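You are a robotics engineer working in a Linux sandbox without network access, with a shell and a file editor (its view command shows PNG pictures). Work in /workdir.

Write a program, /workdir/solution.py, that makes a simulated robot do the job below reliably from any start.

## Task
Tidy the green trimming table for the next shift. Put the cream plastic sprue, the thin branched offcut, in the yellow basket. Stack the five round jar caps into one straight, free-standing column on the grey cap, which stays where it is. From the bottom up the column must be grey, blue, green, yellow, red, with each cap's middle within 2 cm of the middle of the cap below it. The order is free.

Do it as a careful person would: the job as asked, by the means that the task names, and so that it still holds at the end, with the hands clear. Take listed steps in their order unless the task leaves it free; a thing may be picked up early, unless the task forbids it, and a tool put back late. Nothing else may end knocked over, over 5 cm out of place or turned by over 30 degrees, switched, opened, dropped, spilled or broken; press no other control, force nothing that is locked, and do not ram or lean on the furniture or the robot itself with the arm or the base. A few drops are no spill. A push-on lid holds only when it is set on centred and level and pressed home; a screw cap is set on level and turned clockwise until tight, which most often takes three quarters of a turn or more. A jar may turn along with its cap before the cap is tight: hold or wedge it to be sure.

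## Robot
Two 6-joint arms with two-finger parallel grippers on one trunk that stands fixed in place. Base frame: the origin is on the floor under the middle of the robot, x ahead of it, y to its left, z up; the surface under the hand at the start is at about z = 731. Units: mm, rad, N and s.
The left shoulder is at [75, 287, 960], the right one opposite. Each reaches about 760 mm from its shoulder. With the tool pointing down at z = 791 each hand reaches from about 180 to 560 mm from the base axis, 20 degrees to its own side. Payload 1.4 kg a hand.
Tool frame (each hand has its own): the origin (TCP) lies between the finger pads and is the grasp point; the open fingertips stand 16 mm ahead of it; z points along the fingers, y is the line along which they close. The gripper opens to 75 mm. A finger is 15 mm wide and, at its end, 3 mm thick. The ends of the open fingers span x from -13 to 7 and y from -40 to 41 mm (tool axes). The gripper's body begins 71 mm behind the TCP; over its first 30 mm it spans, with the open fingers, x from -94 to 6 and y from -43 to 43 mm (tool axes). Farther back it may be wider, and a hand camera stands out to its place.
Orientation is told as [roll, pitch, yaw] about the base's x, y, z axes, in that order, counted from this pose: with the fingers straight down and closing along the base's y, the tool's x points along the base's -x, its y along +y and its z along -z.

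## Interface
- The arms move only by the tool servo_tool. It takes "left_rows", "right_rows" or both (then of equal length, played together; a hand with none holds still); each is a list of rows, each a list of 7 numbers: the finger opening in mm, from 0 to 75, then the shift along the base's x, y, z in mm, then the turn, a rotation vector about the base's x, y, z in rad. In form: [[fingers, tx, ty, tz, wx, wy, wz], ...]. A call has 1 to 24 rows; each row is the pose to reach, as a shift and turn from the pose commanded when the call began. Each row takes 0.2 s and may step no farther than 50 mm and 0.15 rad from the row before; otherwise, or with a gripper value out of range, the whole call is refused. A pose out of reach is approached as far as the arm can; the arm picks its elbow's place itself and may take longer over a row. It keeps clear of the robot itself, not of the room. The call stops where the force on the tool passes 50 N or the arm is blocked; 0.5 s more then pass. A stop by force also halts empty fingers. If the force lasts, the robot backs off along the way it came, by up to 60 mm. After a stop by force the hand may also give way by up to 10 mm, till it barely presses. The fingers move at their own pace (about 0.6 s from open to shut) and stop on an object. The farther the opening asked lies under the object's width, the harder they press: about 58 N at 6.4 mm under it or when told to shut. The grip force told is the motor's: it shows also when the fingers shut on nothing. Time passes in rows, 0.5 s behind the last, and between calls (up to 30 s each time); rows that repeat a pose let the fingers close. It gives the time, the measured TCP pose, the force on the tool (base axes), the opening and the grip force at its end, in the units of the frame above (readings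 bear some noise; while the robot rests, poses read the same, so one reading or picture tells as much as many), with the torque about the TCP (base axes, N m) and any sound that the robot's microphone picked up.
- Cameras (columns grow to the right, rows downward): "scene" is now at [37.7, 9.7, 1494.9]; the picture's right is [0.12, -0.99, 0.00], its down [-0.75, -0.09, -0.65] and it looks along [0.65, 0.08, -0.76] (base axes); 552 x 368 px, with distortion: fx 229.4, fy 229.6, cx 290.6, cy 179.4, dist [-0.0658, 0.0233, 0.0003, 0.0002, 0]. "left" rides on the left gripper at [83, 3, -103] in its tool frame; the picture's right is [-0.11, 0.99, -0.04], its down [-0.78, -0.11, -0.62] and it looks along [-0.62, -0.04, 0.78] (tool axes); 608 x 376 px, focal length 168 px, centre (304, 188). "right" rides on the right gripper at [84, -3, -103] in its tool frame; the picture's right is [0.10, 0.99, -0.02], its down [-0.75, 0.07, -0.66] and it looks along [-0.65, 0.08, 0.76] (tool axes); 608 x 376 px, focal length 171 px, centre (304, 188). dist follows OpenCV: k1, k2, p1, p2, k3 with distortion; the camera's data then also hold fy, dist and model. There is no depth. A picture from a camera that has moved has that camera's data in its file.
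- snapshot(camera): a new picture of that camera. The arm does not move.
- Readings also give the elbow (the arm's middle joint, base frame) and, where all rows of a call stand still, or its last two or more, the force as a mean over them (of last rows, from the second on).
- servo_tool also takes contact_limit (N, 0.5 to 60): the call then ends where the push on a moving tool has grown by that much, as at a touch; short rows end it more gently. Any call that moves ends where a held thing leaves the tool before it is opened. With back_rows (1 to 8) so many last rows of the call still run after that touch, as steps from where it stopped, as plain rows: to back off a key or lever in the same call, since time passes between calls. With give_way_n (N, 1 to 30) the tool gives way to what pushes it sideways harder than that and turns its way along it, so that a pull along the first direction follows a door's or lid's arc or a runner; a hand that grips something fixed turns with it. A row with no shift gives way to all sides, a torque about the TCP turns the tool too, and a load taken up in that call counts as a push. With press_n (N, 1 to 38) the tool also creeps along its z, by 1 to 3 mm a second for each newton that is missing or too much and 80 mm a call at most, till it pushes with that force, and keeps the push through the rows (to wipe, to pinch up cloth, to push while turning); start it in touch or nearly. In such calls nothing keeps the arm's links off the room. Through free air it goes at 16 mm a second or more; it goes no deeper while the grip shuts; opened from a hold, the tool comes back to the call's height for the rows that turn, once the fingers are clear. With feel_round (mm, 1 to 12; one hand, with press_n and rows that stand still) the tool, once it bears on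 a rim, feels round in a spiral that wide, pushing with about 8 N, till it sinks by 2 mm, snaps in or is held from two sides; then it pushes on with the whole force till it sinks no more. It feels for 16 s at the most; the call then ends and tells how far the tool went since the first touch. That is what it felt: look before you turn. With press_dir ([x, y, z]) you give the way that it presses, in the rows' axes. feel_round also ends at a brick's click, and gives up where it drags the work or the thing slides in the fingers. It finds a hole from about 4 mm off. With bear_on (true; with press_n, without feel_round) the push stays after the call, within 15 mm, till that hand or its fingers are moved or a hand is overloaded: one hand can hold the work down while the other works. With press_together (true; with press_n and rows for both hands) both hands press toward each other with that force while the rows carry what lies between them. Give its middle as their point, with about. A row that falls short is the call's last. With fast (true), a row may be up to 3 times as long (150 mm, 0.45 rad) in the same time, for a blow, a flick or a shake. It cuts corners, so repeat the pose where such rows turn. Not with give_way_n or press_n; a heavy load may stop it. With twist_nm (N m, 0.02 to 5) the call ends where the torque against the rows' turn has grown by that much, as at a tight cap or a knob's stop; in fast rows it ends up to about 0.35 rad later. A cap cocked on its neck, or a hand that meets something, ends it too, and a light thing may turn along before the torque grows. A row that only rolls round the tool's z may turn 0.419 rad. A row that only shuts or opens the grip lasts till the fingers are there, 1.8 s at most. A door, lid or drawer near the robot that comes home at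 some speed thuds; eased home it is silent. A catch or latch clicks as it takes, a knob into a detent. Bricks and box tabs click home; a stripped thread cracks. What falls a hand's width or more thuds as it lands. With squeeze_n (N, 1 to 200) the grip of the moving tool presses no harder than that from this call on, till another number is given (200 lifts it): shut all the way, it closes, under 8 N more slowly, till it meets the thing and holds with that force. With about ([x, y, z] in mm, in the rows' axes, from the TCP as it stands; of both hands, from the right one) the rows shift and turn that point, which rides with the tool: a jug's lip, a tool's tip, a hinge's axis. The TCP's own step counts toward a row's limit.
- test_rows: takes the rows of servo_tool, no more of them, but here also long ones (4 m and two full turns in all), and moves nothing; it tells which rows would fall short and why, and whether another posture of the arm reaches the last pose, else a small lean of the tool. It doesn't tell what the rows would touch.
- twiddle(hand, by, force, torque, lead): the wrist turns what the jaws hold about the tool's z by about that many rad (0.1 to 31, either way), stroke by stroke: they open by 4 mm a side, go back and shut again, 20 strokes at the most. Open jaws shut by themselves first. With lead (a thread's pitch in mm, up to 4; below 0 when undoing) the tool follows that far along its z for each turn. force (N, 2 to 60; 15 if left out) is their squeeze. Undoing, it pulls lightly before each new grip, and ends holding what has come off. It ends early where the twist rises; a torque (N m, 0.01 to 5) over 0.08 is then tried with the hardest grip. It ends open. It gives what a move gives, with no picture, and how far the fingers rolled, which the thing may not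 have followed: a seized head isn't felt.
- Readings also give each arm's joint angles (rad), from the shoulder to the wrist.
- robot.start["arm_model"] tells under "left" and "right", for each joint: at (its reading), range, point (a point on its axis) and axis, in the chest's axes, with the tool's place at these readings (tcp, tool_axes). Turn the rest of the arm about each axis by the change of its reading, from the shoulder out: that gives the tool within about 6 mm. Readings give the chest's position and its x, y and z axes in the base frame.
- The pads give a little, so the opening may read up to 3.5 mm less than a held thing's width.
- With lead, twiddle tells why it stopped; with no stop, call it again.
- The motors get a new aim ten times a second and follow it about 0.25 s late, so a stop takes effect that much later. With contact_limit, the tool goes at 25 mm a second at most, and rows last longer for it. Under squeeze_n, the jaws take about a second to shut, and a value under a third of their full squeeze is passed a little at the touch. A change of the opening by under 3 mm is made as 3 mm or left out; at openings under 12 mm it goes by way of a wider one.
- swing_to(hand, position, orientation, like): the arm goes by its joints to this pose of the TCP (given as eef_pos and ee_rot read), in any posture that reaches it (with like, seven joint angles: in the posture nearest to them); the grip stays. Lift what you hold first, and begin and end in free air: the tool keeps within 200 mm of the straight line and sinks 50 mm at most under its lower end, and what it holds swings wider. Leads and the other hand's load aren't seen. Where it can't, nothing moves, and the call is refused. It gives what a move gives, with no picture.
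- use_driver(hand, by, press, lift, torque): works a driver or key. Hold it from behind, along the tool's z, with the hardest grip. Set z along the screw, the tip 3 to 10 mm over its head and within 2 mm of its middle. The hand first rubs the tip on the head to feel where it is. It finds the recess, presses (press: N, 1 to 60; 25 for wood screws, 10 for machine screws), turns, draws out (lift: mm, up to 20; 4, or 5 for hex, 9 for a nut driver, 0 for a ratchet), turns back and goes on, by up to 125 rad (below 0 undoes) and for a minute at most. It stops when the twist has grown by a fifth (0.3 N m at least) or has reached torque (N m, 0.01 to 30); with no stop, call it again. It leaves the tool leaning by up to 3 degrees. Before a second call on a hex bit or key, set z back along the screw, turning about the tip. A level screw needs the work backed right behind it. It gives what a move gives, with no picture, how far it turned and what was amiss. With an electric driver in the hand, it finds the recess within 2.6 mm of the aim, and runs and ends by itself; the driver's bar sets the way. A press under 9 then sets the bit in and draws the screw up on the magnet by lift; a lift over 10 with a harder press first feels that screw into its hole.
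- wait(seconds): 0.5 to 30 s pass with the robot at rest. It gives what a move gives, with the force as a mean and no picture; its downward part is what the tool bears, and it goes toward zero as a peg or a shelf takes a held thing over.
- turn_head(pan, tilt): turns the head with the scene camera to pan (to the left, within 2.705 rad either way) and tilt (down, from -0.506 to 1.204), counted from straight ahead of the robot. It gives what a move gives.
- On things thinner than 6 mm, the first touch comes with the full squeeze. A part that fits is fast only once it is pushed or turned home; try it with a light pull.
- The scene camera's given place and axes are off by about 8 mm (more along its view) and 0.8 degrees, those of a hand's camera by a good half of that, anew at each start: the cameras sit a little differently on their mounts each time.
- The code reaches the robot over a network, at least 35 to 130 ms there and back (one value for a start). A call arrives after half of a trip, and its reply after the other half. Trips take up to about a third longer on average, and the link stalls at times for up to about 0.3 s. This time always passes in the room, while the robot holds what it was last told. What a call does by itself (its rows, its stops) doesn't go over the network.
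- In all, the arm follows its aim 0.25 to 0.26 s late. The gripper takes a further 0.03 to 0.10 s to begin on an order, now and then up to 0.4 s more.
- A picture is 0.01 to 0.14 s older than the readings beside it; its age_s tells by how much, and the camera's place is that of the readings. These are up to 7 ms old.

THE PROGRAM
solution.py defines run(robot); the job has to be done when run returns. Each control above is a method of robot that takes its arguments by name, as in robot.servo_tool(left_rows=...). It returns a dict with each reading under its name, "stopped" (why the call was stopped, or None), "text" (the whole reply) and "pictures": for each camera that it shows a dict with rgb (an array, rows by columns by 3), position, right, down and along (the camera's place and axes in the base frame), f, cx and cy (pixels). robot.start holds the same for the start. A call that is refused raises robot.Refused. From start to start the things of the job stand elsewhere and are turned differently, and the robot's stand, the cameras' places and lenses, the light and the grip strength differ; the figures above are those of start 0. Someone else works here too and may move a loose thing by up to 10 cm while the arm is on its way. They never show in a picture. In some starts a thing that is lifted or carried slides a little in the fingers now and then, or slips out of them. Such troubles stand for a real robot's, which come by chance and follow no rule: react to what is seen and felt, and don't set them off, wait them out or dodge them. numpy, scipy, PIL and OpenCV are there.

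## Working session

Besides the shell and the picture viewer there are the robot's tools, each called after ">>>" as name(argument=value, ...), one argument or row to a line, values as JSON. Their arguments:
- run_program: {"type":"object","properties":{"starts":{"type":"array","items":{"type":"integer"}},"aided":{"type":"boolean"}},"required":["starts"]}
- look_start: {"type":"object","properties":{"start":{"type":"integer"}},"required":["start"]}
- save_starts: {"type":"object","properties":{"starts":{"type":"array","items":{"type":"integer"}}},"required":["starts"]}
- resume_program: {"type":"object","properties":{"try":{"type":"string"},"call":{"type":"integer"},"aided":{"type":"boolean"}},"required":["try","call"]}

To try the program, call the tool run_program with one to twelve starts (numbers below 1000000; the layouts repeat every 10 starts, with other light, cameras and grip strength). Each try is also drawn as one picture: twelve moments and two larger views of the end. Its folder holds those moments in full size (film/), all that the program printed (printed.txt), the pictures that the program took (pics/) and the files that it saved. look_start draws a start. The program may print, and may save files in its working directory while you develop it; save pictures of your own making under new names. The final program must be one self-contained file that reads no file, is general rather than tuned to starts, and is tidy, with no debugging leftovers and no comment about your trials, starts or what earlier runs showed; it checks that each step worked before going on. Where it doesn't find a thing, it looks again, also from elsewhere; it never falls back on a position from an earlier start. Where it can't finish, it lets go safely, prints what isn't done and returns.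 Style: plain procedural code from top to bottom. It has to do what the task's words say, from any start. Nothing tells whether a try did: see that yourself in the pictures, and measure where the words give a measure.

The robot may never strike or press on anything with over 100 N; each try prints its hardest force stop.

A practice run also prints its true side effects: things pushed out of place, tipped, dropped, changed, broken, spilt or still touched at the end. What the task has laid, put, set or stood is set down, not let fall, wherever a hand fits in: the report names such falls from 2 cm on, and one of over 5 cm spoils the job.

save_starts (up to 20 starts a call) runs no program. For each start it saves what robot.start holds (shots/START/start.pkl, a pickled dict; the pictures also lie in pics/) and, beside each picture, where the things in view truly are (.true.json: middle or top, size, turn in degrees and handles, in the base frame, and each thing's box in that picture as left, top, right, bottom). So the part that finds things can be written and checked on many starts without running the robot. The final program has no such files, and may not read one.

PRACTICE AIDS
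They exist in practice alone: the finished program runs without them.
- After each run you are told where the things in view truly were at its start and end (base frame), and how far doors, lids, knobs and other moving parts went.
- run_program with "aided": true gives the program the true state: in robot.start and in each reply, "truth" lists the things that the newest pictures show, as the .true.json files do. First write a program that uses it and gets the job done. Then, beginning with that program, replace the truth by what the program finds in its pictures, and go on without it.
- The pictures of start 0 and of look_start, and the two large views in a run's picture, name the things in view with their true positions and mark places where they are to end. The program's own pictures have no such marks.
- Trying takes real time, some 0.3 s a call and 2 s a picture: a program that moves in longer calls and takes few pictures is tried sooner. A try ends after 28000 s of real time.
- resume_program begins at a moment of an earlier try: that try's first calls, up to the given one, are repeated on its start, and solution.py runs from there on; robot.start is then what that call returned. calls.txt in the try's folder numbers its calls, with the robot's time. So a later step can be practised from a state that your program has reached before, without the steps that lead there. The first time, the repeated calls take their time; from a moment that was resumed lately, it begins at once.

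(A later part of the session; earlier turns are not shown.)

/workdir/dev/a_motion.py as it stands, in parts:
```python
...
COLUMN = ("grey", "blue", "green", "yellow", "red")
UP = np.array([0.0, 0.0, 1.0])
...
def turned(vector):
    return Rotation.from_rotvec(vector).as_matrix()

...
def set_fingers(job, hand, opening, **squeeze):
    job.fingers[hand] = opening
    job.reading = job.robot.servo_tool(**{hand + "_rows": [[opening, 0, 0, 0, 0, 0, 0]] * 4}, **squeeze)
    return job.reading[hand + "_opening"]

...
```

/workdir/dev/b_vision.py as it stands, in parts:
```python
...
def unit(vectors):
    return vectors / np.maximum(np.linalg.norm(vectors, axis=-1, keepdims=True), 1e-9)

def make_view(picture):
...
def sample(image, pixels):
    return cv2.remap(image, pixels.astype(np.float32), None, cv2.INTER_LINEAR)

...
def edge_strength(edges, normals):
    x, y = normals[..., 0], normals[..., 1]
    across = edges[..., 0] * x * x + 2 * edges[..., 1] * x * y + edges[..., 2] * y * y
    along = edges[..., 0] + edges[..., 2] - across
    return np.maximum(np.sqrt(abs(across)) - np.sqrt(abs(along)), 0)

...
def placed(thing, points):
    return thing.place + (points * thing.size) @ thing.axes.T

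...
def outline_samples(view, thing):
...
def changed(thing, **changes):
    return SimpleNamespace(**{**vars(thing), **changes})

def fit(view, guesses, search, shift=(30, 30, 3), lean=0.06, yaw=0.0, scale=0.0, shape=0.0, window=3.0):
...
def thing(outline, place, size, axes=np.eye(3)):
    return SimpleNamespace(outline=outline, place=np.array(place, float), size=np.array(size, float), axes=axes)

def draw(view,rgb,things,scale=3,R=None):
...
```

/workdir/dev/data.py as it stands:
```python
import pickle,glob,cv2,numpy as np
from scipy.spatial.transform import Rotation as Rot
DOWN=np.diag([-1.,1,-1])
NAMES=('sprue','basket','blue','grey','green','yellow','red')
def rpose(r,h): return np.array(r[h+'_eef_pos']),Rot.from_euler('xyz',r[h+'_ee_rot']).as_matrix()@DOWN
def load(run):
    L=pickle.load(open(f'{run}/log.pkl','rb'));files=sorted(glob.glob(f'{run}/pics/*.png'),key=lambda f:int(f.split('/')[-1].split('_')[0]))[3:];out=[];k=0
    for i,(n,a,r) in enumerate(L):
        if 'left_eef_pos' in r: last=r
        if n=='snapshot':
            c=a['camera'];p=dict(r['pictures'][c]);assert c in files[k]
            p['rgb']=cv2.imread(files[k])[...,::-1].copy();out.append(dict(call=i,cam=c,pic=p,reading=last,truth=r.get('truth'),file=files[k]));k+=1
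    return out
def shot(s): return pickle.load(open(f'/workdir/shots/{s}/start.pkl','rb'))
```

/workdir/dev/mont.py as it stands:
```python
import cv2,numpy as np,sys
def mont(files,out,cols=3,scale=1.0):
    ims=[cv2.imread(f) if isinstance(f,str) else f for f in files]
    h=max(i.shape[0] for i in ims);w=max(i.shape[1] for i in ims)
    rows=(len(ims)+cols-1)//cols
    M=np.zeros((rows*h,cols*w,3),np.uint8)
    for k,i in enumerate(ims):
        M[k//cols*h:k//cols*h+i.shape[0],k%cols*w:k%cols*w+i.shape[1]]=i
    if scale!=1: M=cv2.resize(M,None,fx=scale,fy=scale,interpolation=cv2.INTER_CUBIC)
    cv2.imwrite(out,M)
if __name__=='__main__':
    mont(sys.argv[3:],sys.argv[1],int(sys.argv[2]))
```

View /workdir/dev/c.png

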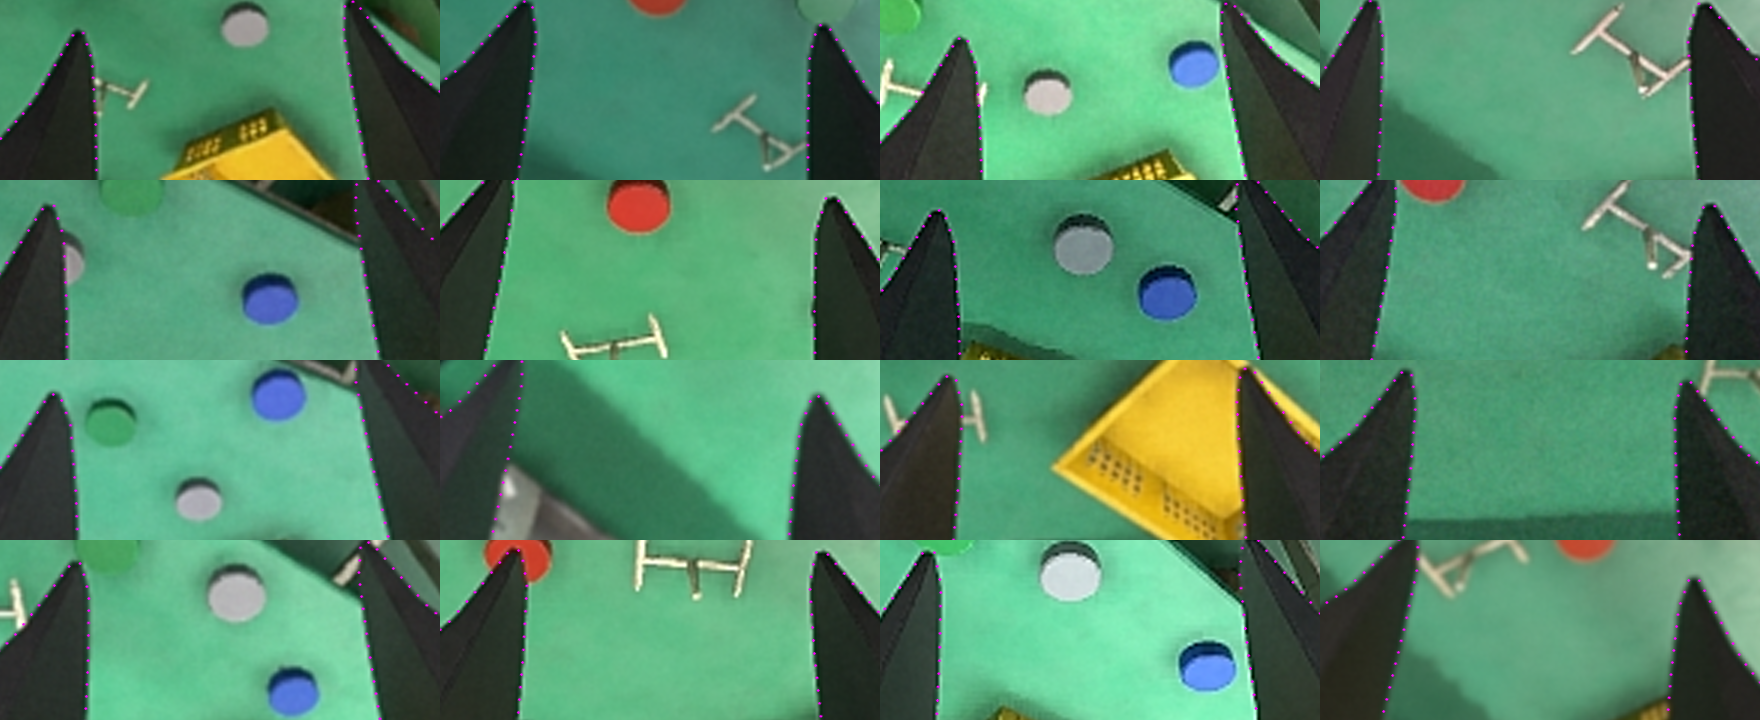

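```bash
cd /workdir/dev; cat >> b_vision.py <<'E'

def fingers_outline(view, fingers):
    line = np.array([[-29.3, 37.5, -20], [-15.8, 37.5, 0], [-4, 37.5, 14], [5, 38, 16],
                     [5, 40.8, 16], [6, 43.1, 0], [6, 46.4, -15], [6, 53, -30]])
    segments = np.stack([line[:-1], line[1:]], axis=1)
    return np.concatenate([segments, segments * [1, -1, 1]])
def mount_error(v,p,R):
    t=fit(v,[thing(fingers_outline,p+k*unit(p-v.eye),[1,1,1],R) for k in(-9,-6,-3,0,3,6,9)],18,shift=(5,5,5),lean=.006,yaw=.006)
    return (t.place-p)@R
E
cat > capt.py <<'E'
from b_vision import *
from data import *
from mont import mont
import sys
np.set_printoptions(suppress=True,linewidth=200,precision=1)
ims=[]
for s in (0,2,3,7):
    D=load(f'../runs/004_start{s}');M={}
    for k in range(4):
        g=D[11+10*k:22+10*k];T=dict(zip(NAMES,g[0]['truth']));T2=dict(zip(NAMES,g[10]['truth']));h=g[1]['cam'];c=COLUMN[k+1]
        H=(dict(zip(NAMES,D[-1]['truth']))['red']['foot_top_z'][1]-T['grey']['foot_top_z'][0])/5
        size=[*T[c]['size'][:2],H]
        def view(i):
            v=make_view(g[i]['pic']);p,R=rpose(g[i]['reading'],h)
            if i==1: M[h]=mount_error(v,p,R)
            v.eye-=R@M[h];v.pivot=p;return v,p,R
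        line=f'{s} {c[:3]} {h[0]}'
        for i,t in((1,T[c]),(2,T[c]),(3,T[c]),(6,T[COLUMN[k]]),(9,T2[c])):
            v,p,R=view(i);P=np.r_[t['centre'][:2],t['foot_top_z'][0]]
            f=fit(v,[thing(cap_outline,P+d*unit(P-v.eye),size) for d in(-14,-7,0,7,14)],25,shift=(30,30,10))
            line+=f' | {f.place-P} {np.degrees(f.lean@R)[:2]} {f.quality:.2f}'
            ims.append(draw(v,g[i]['pic']['rgb'],[f],2,90))
        print(' '.join(line.split()),M[h])
mont(ims,'c.png',10)
E
time python3 capt.py
```

```text
0 blu l | [-7.5 -0.4 -3.7] [ 0.1 -1.8] 0.88 | [-0.4 0. -7.5] [-0. -2.2] 0.87 | [ 1.1 0.4 -6.7] [-0.1 -2.5] 0.83 | [ 1.1 6.8 -9.8] [-0.3 -1.4] 0.75 | [ 1.5 6.3 -10.3] [-0.1 -1.7] 0.86 [-5.3 -5.2 -0.6]
0 gre l | [ 7.8 3.9 -16.3] [ 0.1 -1.7] 0.55 | [ 2.9 11. -1.9] [-1.1 -2.1] 0.65 | [ 3.6 8.9 -1.7] [-0.3 -3.1] 0.66 | [-0.4 9.8 -3. ] [-0.4 -0.7] 0.70 | [ 0.7 7.6 -3.5] [ 0.3 -1.2] 0.76 [-5.4 -5.4 -0.5]
0 yel l | [ 8.4 7.8 -12.3] [-0.1 -2.2] 0.53 | [ 5.9 13. -0.2] [-0.5 -2.1] 0.83 | [ 6.4 12.1 0.3] [-1.4 -4. ] 0.81 | [-3.8 11.3 2.9] [-0.4 1.4] 0.58 | [ 0.9 9.4 -2.5] [-0.3 -1.2] 0.86 [-5.2 -5.5 -0.6]
0 red r | [2.7 6.9 0.6] [0.4 2. ] 0.86 | [0.6 7.1 1.7] [0.2 2.1] 0.85 | [0.1 7.2 1.6] [0.3 2.6] 0.81 | [-3.3 11.1 5.7] [0.6 2.4] 0.56 | [-3.6 11.4 6.9] [0.1 2.7] 0.78 [ 2.8 -3.  -3. ]
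2 blu l | [-0.2 -2.6 -3.7] [-0.7 -0.6] 0.88 | [ 1.2 1. -2.9] [-1.8 -0.8] 0.88 | [ 1.3 2.2 -3.1] [-1.8 -0.7] 0.84 | [-1.6 0.4 -1.5] [-0.8 -0.8] 0.60 | [-1.1 2.8 -2.4] [-2.3 0.1] 0.83 [ 2.7 -3.5  1.9]
2 gre l | [-2.1 -1.3 -2.7] [-1.3 -0.8] 0.68 | [-1.3 -0.4 -2.6] [-0.9 -0.4] 0.65 | [-0.6 1.7 -2. ] [-2. -1.2] 0.66 | [-1.3 1.8 -2.1] [-1.9 -0.9] 0.62 | [-0.2 2.3 -1.6] [-1. 0.1] 0.78 [ 2.7 -3.8  1.9]
2 yel l | [-3.8 6. -1. ] [-1.8 -0. ] 0.82 | [-0.6 5.2 -0.4] [-2.5 -0.9] 0.81 | [0.4 5.6 0. ] [-2.8 -1.3] 0.80 | [ 3.7 -0.1 -10.3] [ 0.1 -1.7] 0.52 | [-1.3 3.5 -0.9] [-1.8 0.5] 0.85 [ 2.6 -3.4  2. ]
2 red l | [-2.7 3.3 -3.3] [-1.4 0.1] 0.85 | [ 0.9 3.7 -2.1] [-2.3 0. ] 0.87 | [ 1.7 3.2 -1.3] [-2. -0.1] 0.80 | [ 0. 4.5 -2.1] [-1.2 -0.4] 0.66 | [-0. 3.1 -2.8] [-1.7 -0.2] 0.89 [ 3.1 -3.7  1.9]
3 blu l | [ 4.8 -6.2 -1.7] [0.7 1.4] 0.87 | [ 2.4 -7.7 -0.3] [1.4 2.3] 0.87 | [ 2.4 -7.9 0.1] [1.2 3. ] 0.83 | [ 4.8 -9.2 -0.7] [0.3 0.4] 0.49 | [ 2. -8.3 1.1] [0.9 2.4] 0.82 [-3.1  0.6  8. ]
3 gre l | [ 2.8 -14.1 -0.2] [-0.1 1.1] 0.63 | [ -0.4 -13.4 1.9] [-0.1 2.3] 0.63 | [ -1.9 -13.6 4. ] [0.3 2.3] 0.61 | [ 3. -6. 1.3] [0.2 0.8] 0.62 | [ 2.8 -7. 2. ] [0.3 1.8] 0.76 [-3.7  0.6  8.7]
3 yel l | [ -0.7 -15.5 2.6] [0.1 1.4] 0.82 | [ -3.8 -15.3 5. ] [0.1 1.3] 0.81 | [ -3.8 -15.2 4.2] [-0.4 2.5] 0.76 | [ 5.4 -7.3 -1.5] [-0.2 0.8] 0.56 | [ 3.6 -5.8 1.8] [-0.4 1.5] 0.84 [-3.3  0.7  8.5]
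3 red r | [4.1 5.8 5.5] [0. 3.8] 0.85 | [2.7 6. 6.3] [-0.3 4.7] 0.84 | [2.9 5.3 5.7] [0.1 4.9] 0.81 | [ -1.8 17.5 -11.5] [ 0.7 -2.9] 0.47 | [ 1.9 15.8 10.8] [0.2 5. ] 0.83 [-2.6  4.9  2.1]
7 blu l | [-1.9 -0.1 -5.9] [-1.4 -0.6] 0.91 | [ 0.3 1.8 -4.9] [-1.7 -0.1] 0.90 | [ 2.6 2.1 -4.7] [-2. -0.] 0.84 | [-1.4 3.9 -4.5] [-0.5 -0.4] 0.59 | [-0. 5.7 -5.5] [-1.8 -0.1] 0.89 [-1.1  3.   2.3]
7 gre r | [ 7.9 1. -7.4] [1.2 0. ] 0.55 | [ 2. 5.9 -1.2] [-0.5 0.6] 0.59 | [ 2.1 7.3 -1.6] [-0.9 1.4] 0.55 | [-3.8 6.6 -6.7] [-0.2 -0. ] 0.33 | [ 0.9 6. -0.1] [-0.7 0.9] 0.71 [ 2.  -1.6 -0.7]
7 yel r | [ 5.1 -1.9 -6.8] [-0.6 0.5] 0.75 | [ 4.5 1.1 -4.4] [-1.1 0.3] 0.84 | [ 4.5 2.5 -4.9] [-1.6 0.4] 0.80 | [ 1.1 6.3 -2.4] [-0.2 0.7] 0.61 | [0.6 4.6 0.2] [-0.7 1. ] 0.81 [ 1.9 -1.7 -1.2]
7 red r | [ 6. -0.9 -8.8] [0. 0.3] 0.84 | [ 4.6 3.4 -5.5] [-0.7 0.7] 0.85 | [ 4.6 4.9 -4.8] [-1.5 0.7] 0.83 | [-0.7 3.8 0.5] [-0. 1.3] 0.54 | [ 1.6 4.7 -1.8] [-0.6 1.5] 0.78 [ 2.  -1.6 -0.7]
real	0m11.484s
user	0m11.748s
sys	0m0.484s
```

View /workdir/dev/c.png

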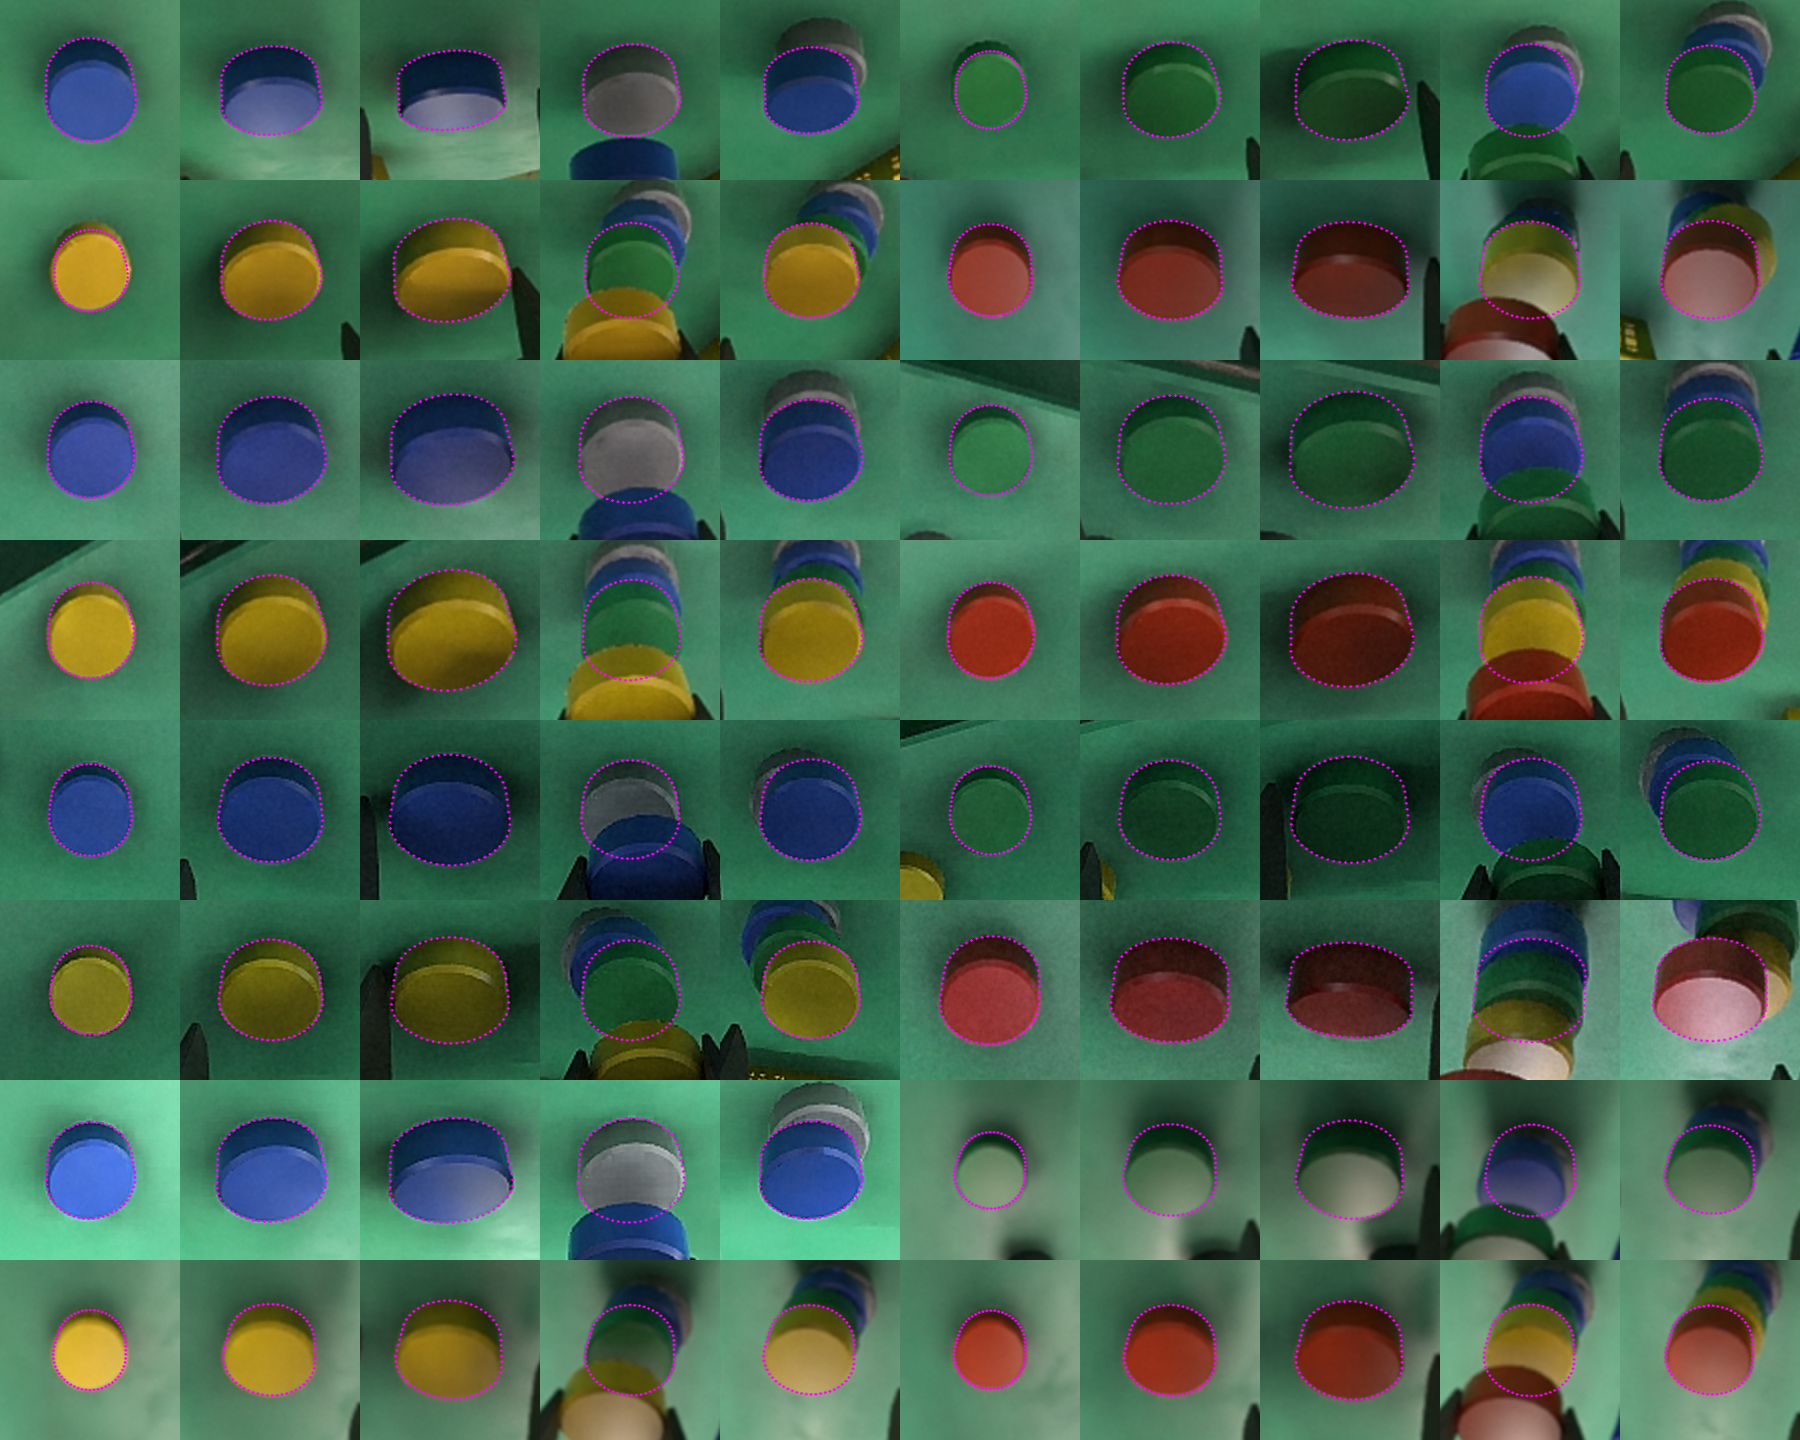

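```bash
cd /workdir/dev; cat >> b_vision.py <<'E'

BP=[0.41,0.38,0.47,0.46,0.96]
def basket_outline(view, basket):
    square = np.array([[1, 1, 1], [-1, 1, 1], [-1, -1, 1], [1, -1, 1]])
    rim, neck, foot = square * [0.5, 0.5, 0.98], square * [BP[2], BP[3], BP[4]], square * [BP[0], BP[1], 0]
    eye = (view.eye - basket.place) @ basket.axes / basket.size
    facing = np.sum(np.cross(np.roll(foot, -1, 0) - foot, neck - foot) * (eye - foot), -1) > 0
    segments = [(rim[i - 1], rim[i]) for i in range(4)]
    segments += [(foot[i - 1], foot[i]) for i in range(4) if facing[i - 1]]
    segments += [(foot[i], 0.3*foot[i]+0.7*neck[i]) for i in range(4) if facing[i - 1] != facing[i]]
    return np.array(segments)

SP=[0.465,0.42,0.036]
def sprue_limbs():
    a,b=SP[:2]
    return np.array([[[0, 0, 0.2], [0, 0, 0.98]], [[-a+.04, 0, 0.065], [a-.04, 0, 0.065]],
        [[-a, -b, 0.065], [-a, b, 0.065]], [[a, -b, 0.065], [a, b, 0.065]]])
def sprue_outline(view, sprue):
    SPRUE_LIMBS=sprue_limbs()
    limbs = placed(sprue, SPRUE_LIMBS)
    sight = limbs.mean(1) - view.eye
    radius = max(SP[2] * sprue.size[0], 1.3 * np.linalg.norm(sight[1]) / view.focal[0])
    aside = (radius * unit(np.cross(limbs[:, 1] - limbs[:, 0], sight)) @ sprue.axes / sprue.size)[:, None]
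    return np.concatenate([SPRUE_LIMBS + aside, SPRUE_LIMBS - aside])
E
cat > bask.py <<'E'
from b_vision import *
from data import *
from mont import mont
np.set_printoptions(suppress=True,linewidth=200,precision=1)
ims=[]
for s in (0,2,3,7):
    D=load(f'../runs/004_start{s}');T=dict(zip(NAMES,D[0]['truth']));h=D[1]['cam']
    v=make_view(D[2]['pic']);M=mount_error(v,*rpose(D[2]['reading'],h))
    for i in (0,2,6):
        v=make_view(D[i]['pic']);p,R=rpose(D[i]['reading'],h)
        if i: v.eye-=R@M;v.pivot=p
        F=[]
        for n,o in (('basket',basket_outline),('sprue',sprue_outline))[:1 if i==6 else 2]:
            t=T[n];P=np.r_[t['centre'][:2],t['foot_top_z'][0]]
            g=thing(o,P,t['size'],turned(UP*np.radians(t['yaw'])))
            f=fit(v,[changed(g,place=P+d*unit(P-v.eye)) for d in(-14,-7,0,7,14)],25,shift=(20,20,8),yaw=.1,lean=.06 if i else .01,window=(6 if i else 2) if n=='basket' else 2)
            print(s,i,n,f.place-P,np.degrees(f.lean@R)[:2],round(f.quality,2),round(f.coarse,2));F.append(f)
        im=draw(v,D[i]['pic']['rgb'],F[::-1],4 if i==0 else 2,300 if i==0 else None)
        ims.append(im[100:500] if i==0 else im[:400,260:900])
mont(ims,'c.png',3)
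E
python3 bask.py
```

```text
0 0 basket [ 6.4 -3.9 -5.1] [-0.1  0.2] 0.76 0.89
0 0 sprue [ 12.   -3.7 -10.2] [0. 0.] 0.57 0.46
0 2 basket [ 7.9  4.7 -8.4] [-0.1 -3.6] 0.8 0.88
0 2 sprue [-0.9 10.9 -6. ] [-0.  -0.6] 0.58 0.8
0 6 basket [ 2.2 -5.  -8.1] [ 0.1 -2.2] 0.62 0.83
2 0 basket [-14.3  20.8  -5.5] [-0.   0.2] 0.75 0.91
2 0 sprue [-15.8  20.3  -7.5] [0. 0.] 0.74 0.63
2 2 basket [ 7.   3.2 -5. ] [-1.6 -1.1] 0.78 0.85
2 2 sprue [ 1.3  5.8 -1.8] [-2.1 -0.1] 0.59 0.77
2 6 basket [ 4.5  2.9 -2.8] [-0.9 -1.7] 0.71 0.73
3 0 basket [-6.9  9.7 18.9] [0.2 0.2] 0.74 0.92
3 0 sprue [3.3 8.  2.3] [0. 0.] 0.59 0.52
3 2 basket [-0.  22.9  6.2] [-0.1  5.9] 0.6 0.62
3 2 sprue [ 2.  13.1  5.2] [0.5 5.9] 0.56 0.7
3 6 basket [-1.  -7.6 20. ] [-0.2  5.5] 0.31 0.47
7 0 basket [  1.6   1.1 -10. ] [-0.1  0.2] 0.68 0.92
7 0 sprue [  5.9  -0.7 -10.2] [-0.   0.1] 0.63 0.6
7 2 basket [ 5.9 11.4 -9.8] [-1.5  0.6] 0.58 0.66
7 2 sprue [ 1.1  1.6 -0.1] [-2.1  0.6] 0.61 0.77
7 6 basket [5.5 3.1 3. ] [-1.2  0.6] 0.59 0.71
```

View /workdir/dev/c.png

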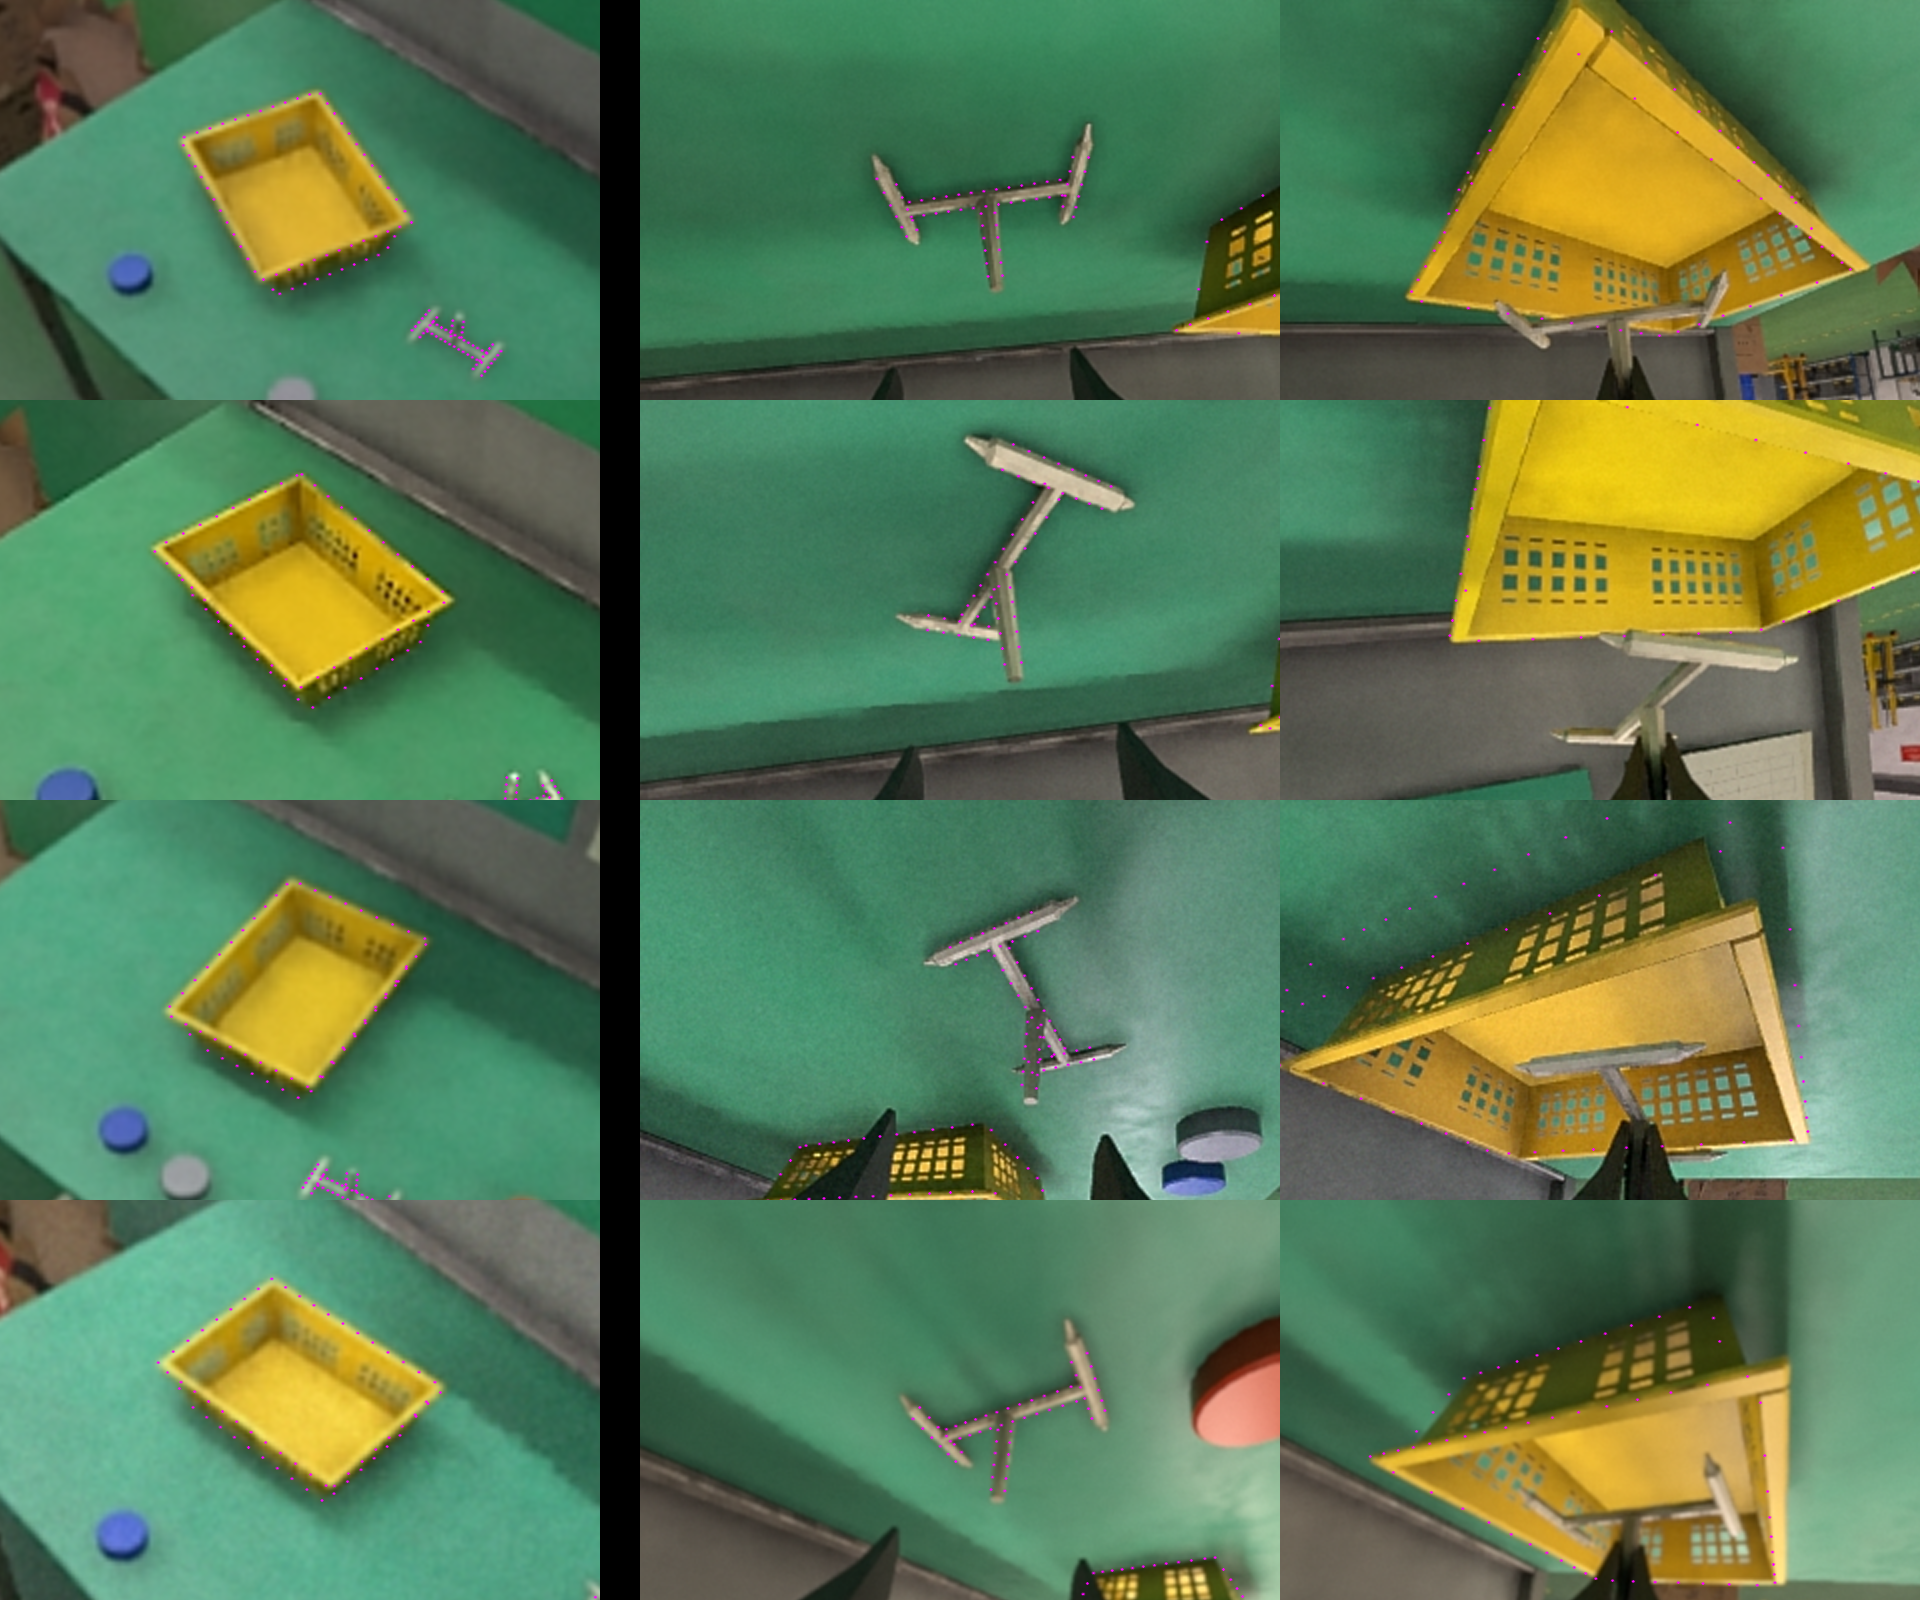

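```bash
cd /workdir/dev; cat > bask2.py <<'E'
import b_vision as bv
from b_vision import *
from data import *
import glob
np.set_printoptions(suppress=True,linewidth=200,precision=3)
obs=[]
for run in sorted(glob.glob('../runs/00[46]_*')):
    D=load(run);T=dict(zip(NAMES,D[0]['truth']))
    for d in (D[1:3]+D[5:7] if '004' in run else D[1:]):
        h=d['cam'];v=make_view(d['pic']);p,R=rpose(d['reading'],h)
        if d['reading'][h+'_opening']>70: M=mount_error(v,p,R)
        v.eye-=R@M;v.pivot=p;t=T['basket'];P=np.r_[t['centre'][:2],t['foot_top_z'][0]]
        if np.linalg.norm(P-v.eye)>400: continue
        f=fit(v,[thing(basket_outline,P,t['size'],turned(UP*np.radians(t['yaw'])))],25,shift=(20,20,8),yaw=.1,window=5)
        if f.quality>.55: obs.append((v,f))
print(len(obs))
from scipy.optimize import minimize
for it in range(4):
    def cost(Q):
        bv.BP[:4]=Q/100;c=0
        for v,f in obs:
            _,px,n=outline_samples(v,f.apparent)
            c-=np.sqrt(edge_strength(sample(v.soft_edges,px[:,None]),n[:,None])).mean()
        return c
    x0=np.array(bv.BP[:4])*100
    r=minimize(cost,x0,method='Nelder-Mead',options=dict(maxfev=120,initial_simplex=np.r_[[x0],x0-np.eye(4)]));cost(r.x)
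    obs=[(v,fit(v,[f],25,shift=(20,20,8),yaw=.1,window=3)) for v,f in obs]
    print(r.x,r.fun,np.mean([f.quality for v,f in obs]))
E
python3 bask2.py; cd ..; python3 - <<'E'
import re,glob,numpy as np
for f in sorted(glob.glob('runs/004*/notes.txt')):
    cur=[]
    for l in open(f):
        if 'lower' in l:
            v=[eval(x) for x in re.findall(r'\[[^\]]*,[^\]]*\]',l)];cur.append((v[0][2],v[1][2]))
        elif cur: print(' '.join(f'{-b:.0f}' for a,b in cur),'| left',cur[-1][0]);cur=[]
E
```

```text
26
[40.997 37.822 46.47  45.865] -80.07820485745468 0.6775891960671766
[41.114 37.802 46.124 45.344] -78.70539428595615 0.6777815745833393
[41.    37.746 46.213 44.697] -78.28304992356699 0.6739971626986692
[40.9   37.686 46.999 44.177] -77.82905354361584 0.6737602304230149
12 10 10 8 8 5 5 | left 0.6
9 3 12 11 13 12 12 12 11 13 12 | left -0.7
9 8 8 5 5 5 | left -0.8
6 6 6 6 6 6 9 12 14 | left -6.7
7 7 8 9 7 7 7 7 | left 0.3
4 7 7 7 8 7 8 10 13 15 17 19 22 | left -3.5
7 8 8 8 6 7 7 8 | left -0.6
8 7 6 7 7 6 8 9 11 | left -2.3
4 5 5 5 4 4 3 | left 0.2
10 8 11 13 15 | left -11.1
-1 2 12 7 8 11 10 8 | left 0.0
1 -16 -3 -0 4 7 6 6 9 12 13 14 17 19 21 | left -7.9
5 3 2 4 3 4 4 | left 0.0
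5 3 2 2 2 2 4 7 9 | left -5.4
3 1 1 0 1 1 1 | left -0.9
3 3 2 3 5 7 10 | left -8.1
3 2 1 2 2 2 1 2 | left -0.2
2 1 0 1 2 4 6 8 10 13 15 17 19 22 | left -4.2
5 4 2 1 -1 | left -0.5
1 1 -1 1 2 2 5 7 9 | left -4.9
6 7 6 6 5 6 5 4 | left 0.4
2 12 24 36 48 55 42 48 50 50 51 53 55 57 | left -10.5
8 8 7 7 6 6 7 5 | left 2.0
6 7 7 6 6 6 8 11 13 | left -4.8
6 6 6 6 5 5 4 | left -0.1
7 7 6 4 6 9 11 | left -5.2
8 8 7 7 8 7 7 8 9 11 | left -0.9
7 7 5 4 6 8 10 | left -4.5
5 4 5 5 4 6 8 10 | left -4.0
9 9 12 14 17 | left -14.6
6 4 4 5 4 4 4 2 | left 0.6
-3 -6 6 6 9 6 8 10 12 15 17 20 | left -9.7
10 10 9 8 7 5 | left 1.4
7 8 7 8 11 13 15 | left -11.5
5 6 5 5 5 5 5 5 | left 0.0
8 8 7 7 10 12 14 | left -7.6
3 3 3 3 4 3 2 | left -0.9
8 6 8 10 12 | left -11.1
6 6 6 6 5 4 5 5 | left 0.1
7 6 7 6 8 10 12 | left -7.1
```

```bash
cd /workdir; ls; ls dev; cat dev/a_motion.py
```

```text
dev
pics
runs
shots
solution.py
start0
a_main.py
a_main2.py
a_motion.py
b_vision.py
base0.py
bask.py
bask2.py
c.png
capt.py
col.py
crop.py
data.py
geo.py
kin.py
m1.png
m2.png
m3.png
mont.py
reach.py
tips.py
tips2.py
truth.py
z_debug.py
from types import SimpleNamespace

import cv2
import numpy as np
from scipy import ndimage
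from scipy.optimize import least_squares
from scipy.spatial import cKDTree
from scipy.spatial.transform import Rotation

HANDS = ("left", "right")
COLUMN = ("grey", "blue", "green", "yellow", "red")
UP = np.array([0.0, 0.0, 1.0])
FINGERS_DOWN = np.diag([-1.0, 1.0, -1.0])
SHOULDER = {"left": np.array([60.0, 300.0, 960.0]), "right": np.array([60.0, -300.0, 960.0])}
REST = {"left": np.array([230.0, 380.0, 1000.0]), "right": np.array([230.0, -380.0, 1000.0])}
OPEN = 75.0

def turned(vector):
    return Rotation.from_rotvec(vector).as_matrix()

def tool_axes(yaw, tilt, roll=0.0):
    angles = np.stack(np.broadcast_arrays(yaw, -np.asarray(tilt), roll), axis=-1)
    return Rotation.from_euler("ZYZ", angles).as_matrix() @ FINGERS_DOWN

def bearing(hand, point):
    offset = point - SHOULDER[hand]
    return np.arctan2(offset[..., 1], offset[..., 0])

def in_reach(hand, place, axes, spare=0.0):
    wrist = place + axes @ [-44.0, 0.0, -166.3] - SHOULDER[hand]
    radius = np.hypot(wrist[..., 0], wrist[..., 1])
    outward = wrist * [1, 1, 0] / radius[..., None]
    pitch = np.arctan2(np.sum(axes[..., 2] * outward, -1), -axes[..., 2, 2])
    ahead, above = radius - 20 - 74 * np.sin(pitch), wrist[..., 2] + 74 * np.cos(pitch)
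    span = np.hypot(ahead, above)
    bend = np.arccos(np.clip((span ** 2 + 252.2 ** 2 - 264 ** 2) / (2 * span * 252.2), -1, 1))
    wrist_pitch = np.pi / 2 - pitch + np.arctan2(above, ahead) - bend - 0.24
    across = outward * np.cos(pitch)[..., None] + UP * np.sin(pitch)[..., None]
    roll = np.arccos(np.clip(-np.sum(axes[..., 0] * across, -1), -1, 1))
    return (span < 512 - spare) & (ahead > 110) & (abs(wrist_pitch) < 1.5) & (roll < 1.9)

def pose(job, hand):
    turn = Rotation.from_euler("xyz", job.reading[hand + "_ee_rot"]).as_matrix()
    return np.array(job.reading[hand + "_eef_pos"], float), turn @ FINGERS_DOWN

def move(job, hand, place, axes=None, step=28.0):
    start, start_axes = job.aim[hand]
    axes = start_axes if axes is None else axes
    shift, turn = place - start, Rotation.from_matrix(axes @ start_axes.T).as_rotvec()
    count = int(max(np.linalg.norm(shift) / step, np.linalg.norm(turn) / 0.09)) + 1
    if count > 23:
        move(job, hand, start + shift / 2, turned(turn / 2) @ start_axes, step)
        return move(job, hand, place, axes, step)
    shares = [(1 - np.cos(np.pi * (row + 1) / count)) / 2 for row in range(count)] + [1.0]
    rows = [[job.fingers[hand], *(share * shift).tolist(), *(share * turn).tolist()] for share in shares]
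    job.reading = job.robot.servo_tool(**{hand + "_rows": rows})
    job.aim[hand] = (place, axes)
    if job.reading["stopped"]:
        job.aim[hand] = pose(job, hand)
        print('STOP',job.reading["stopped"])

def settle(job, hand, place, tolerance=1.5):
    for i in range(5):
        error = place - pose(job, hand)[0]
        print('   settle',np.round(error,1))
        if np.linalg.norm(error) < tolerance:
            return
        move(job, hand, job.aim[hand][0] + np.clip(0.8 * error, -12, 12))

def lower(job, hand, place):
    stalls = 0
    for _ in range(40):
        before = pose(job, hand)[0]
        error = place - before
        if error[2] > -1.0:
            return False
        drop = max(2.5, -error[2] - 14) if error[2] < -3 else 1.5
        sideways = np.clip(0.6 * error[:2], -3, 3) if stalls == 0 else np.zeros(2)
        move(job, hand, job.aim[hand][0] + [*sideways, -min(drop, 15)], step=6.0)
        print('   lower',np.round(place-pose(job,hand)[0],1),np.round(job.aim[hand][0]-pose(job,hand)[0],1),job.reading[hand+'_ft_force'])
        stalls = stalls + 1 if before[2] - pose(job, hand)[0][2] < 0.6 else 0
        if stalls >= 3:
            return True
    return False

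def set_fingers(job, hand, opening, **squeeze):
    job.fingers[hand] = opening
    job.reading = job.robot.servo_tool(**{hand + "_rows": [[opening, 0, 0, 0, 0, 0, 0]] * 4}, **squeeze)
    return job.reading[hand + "_opening"]

def rest(job, hand):
    place = job.aim[hand][0]
    move(job, hand, REST[hand], tool_axes(bearing(hand, REST[hand]), 0.0))
```

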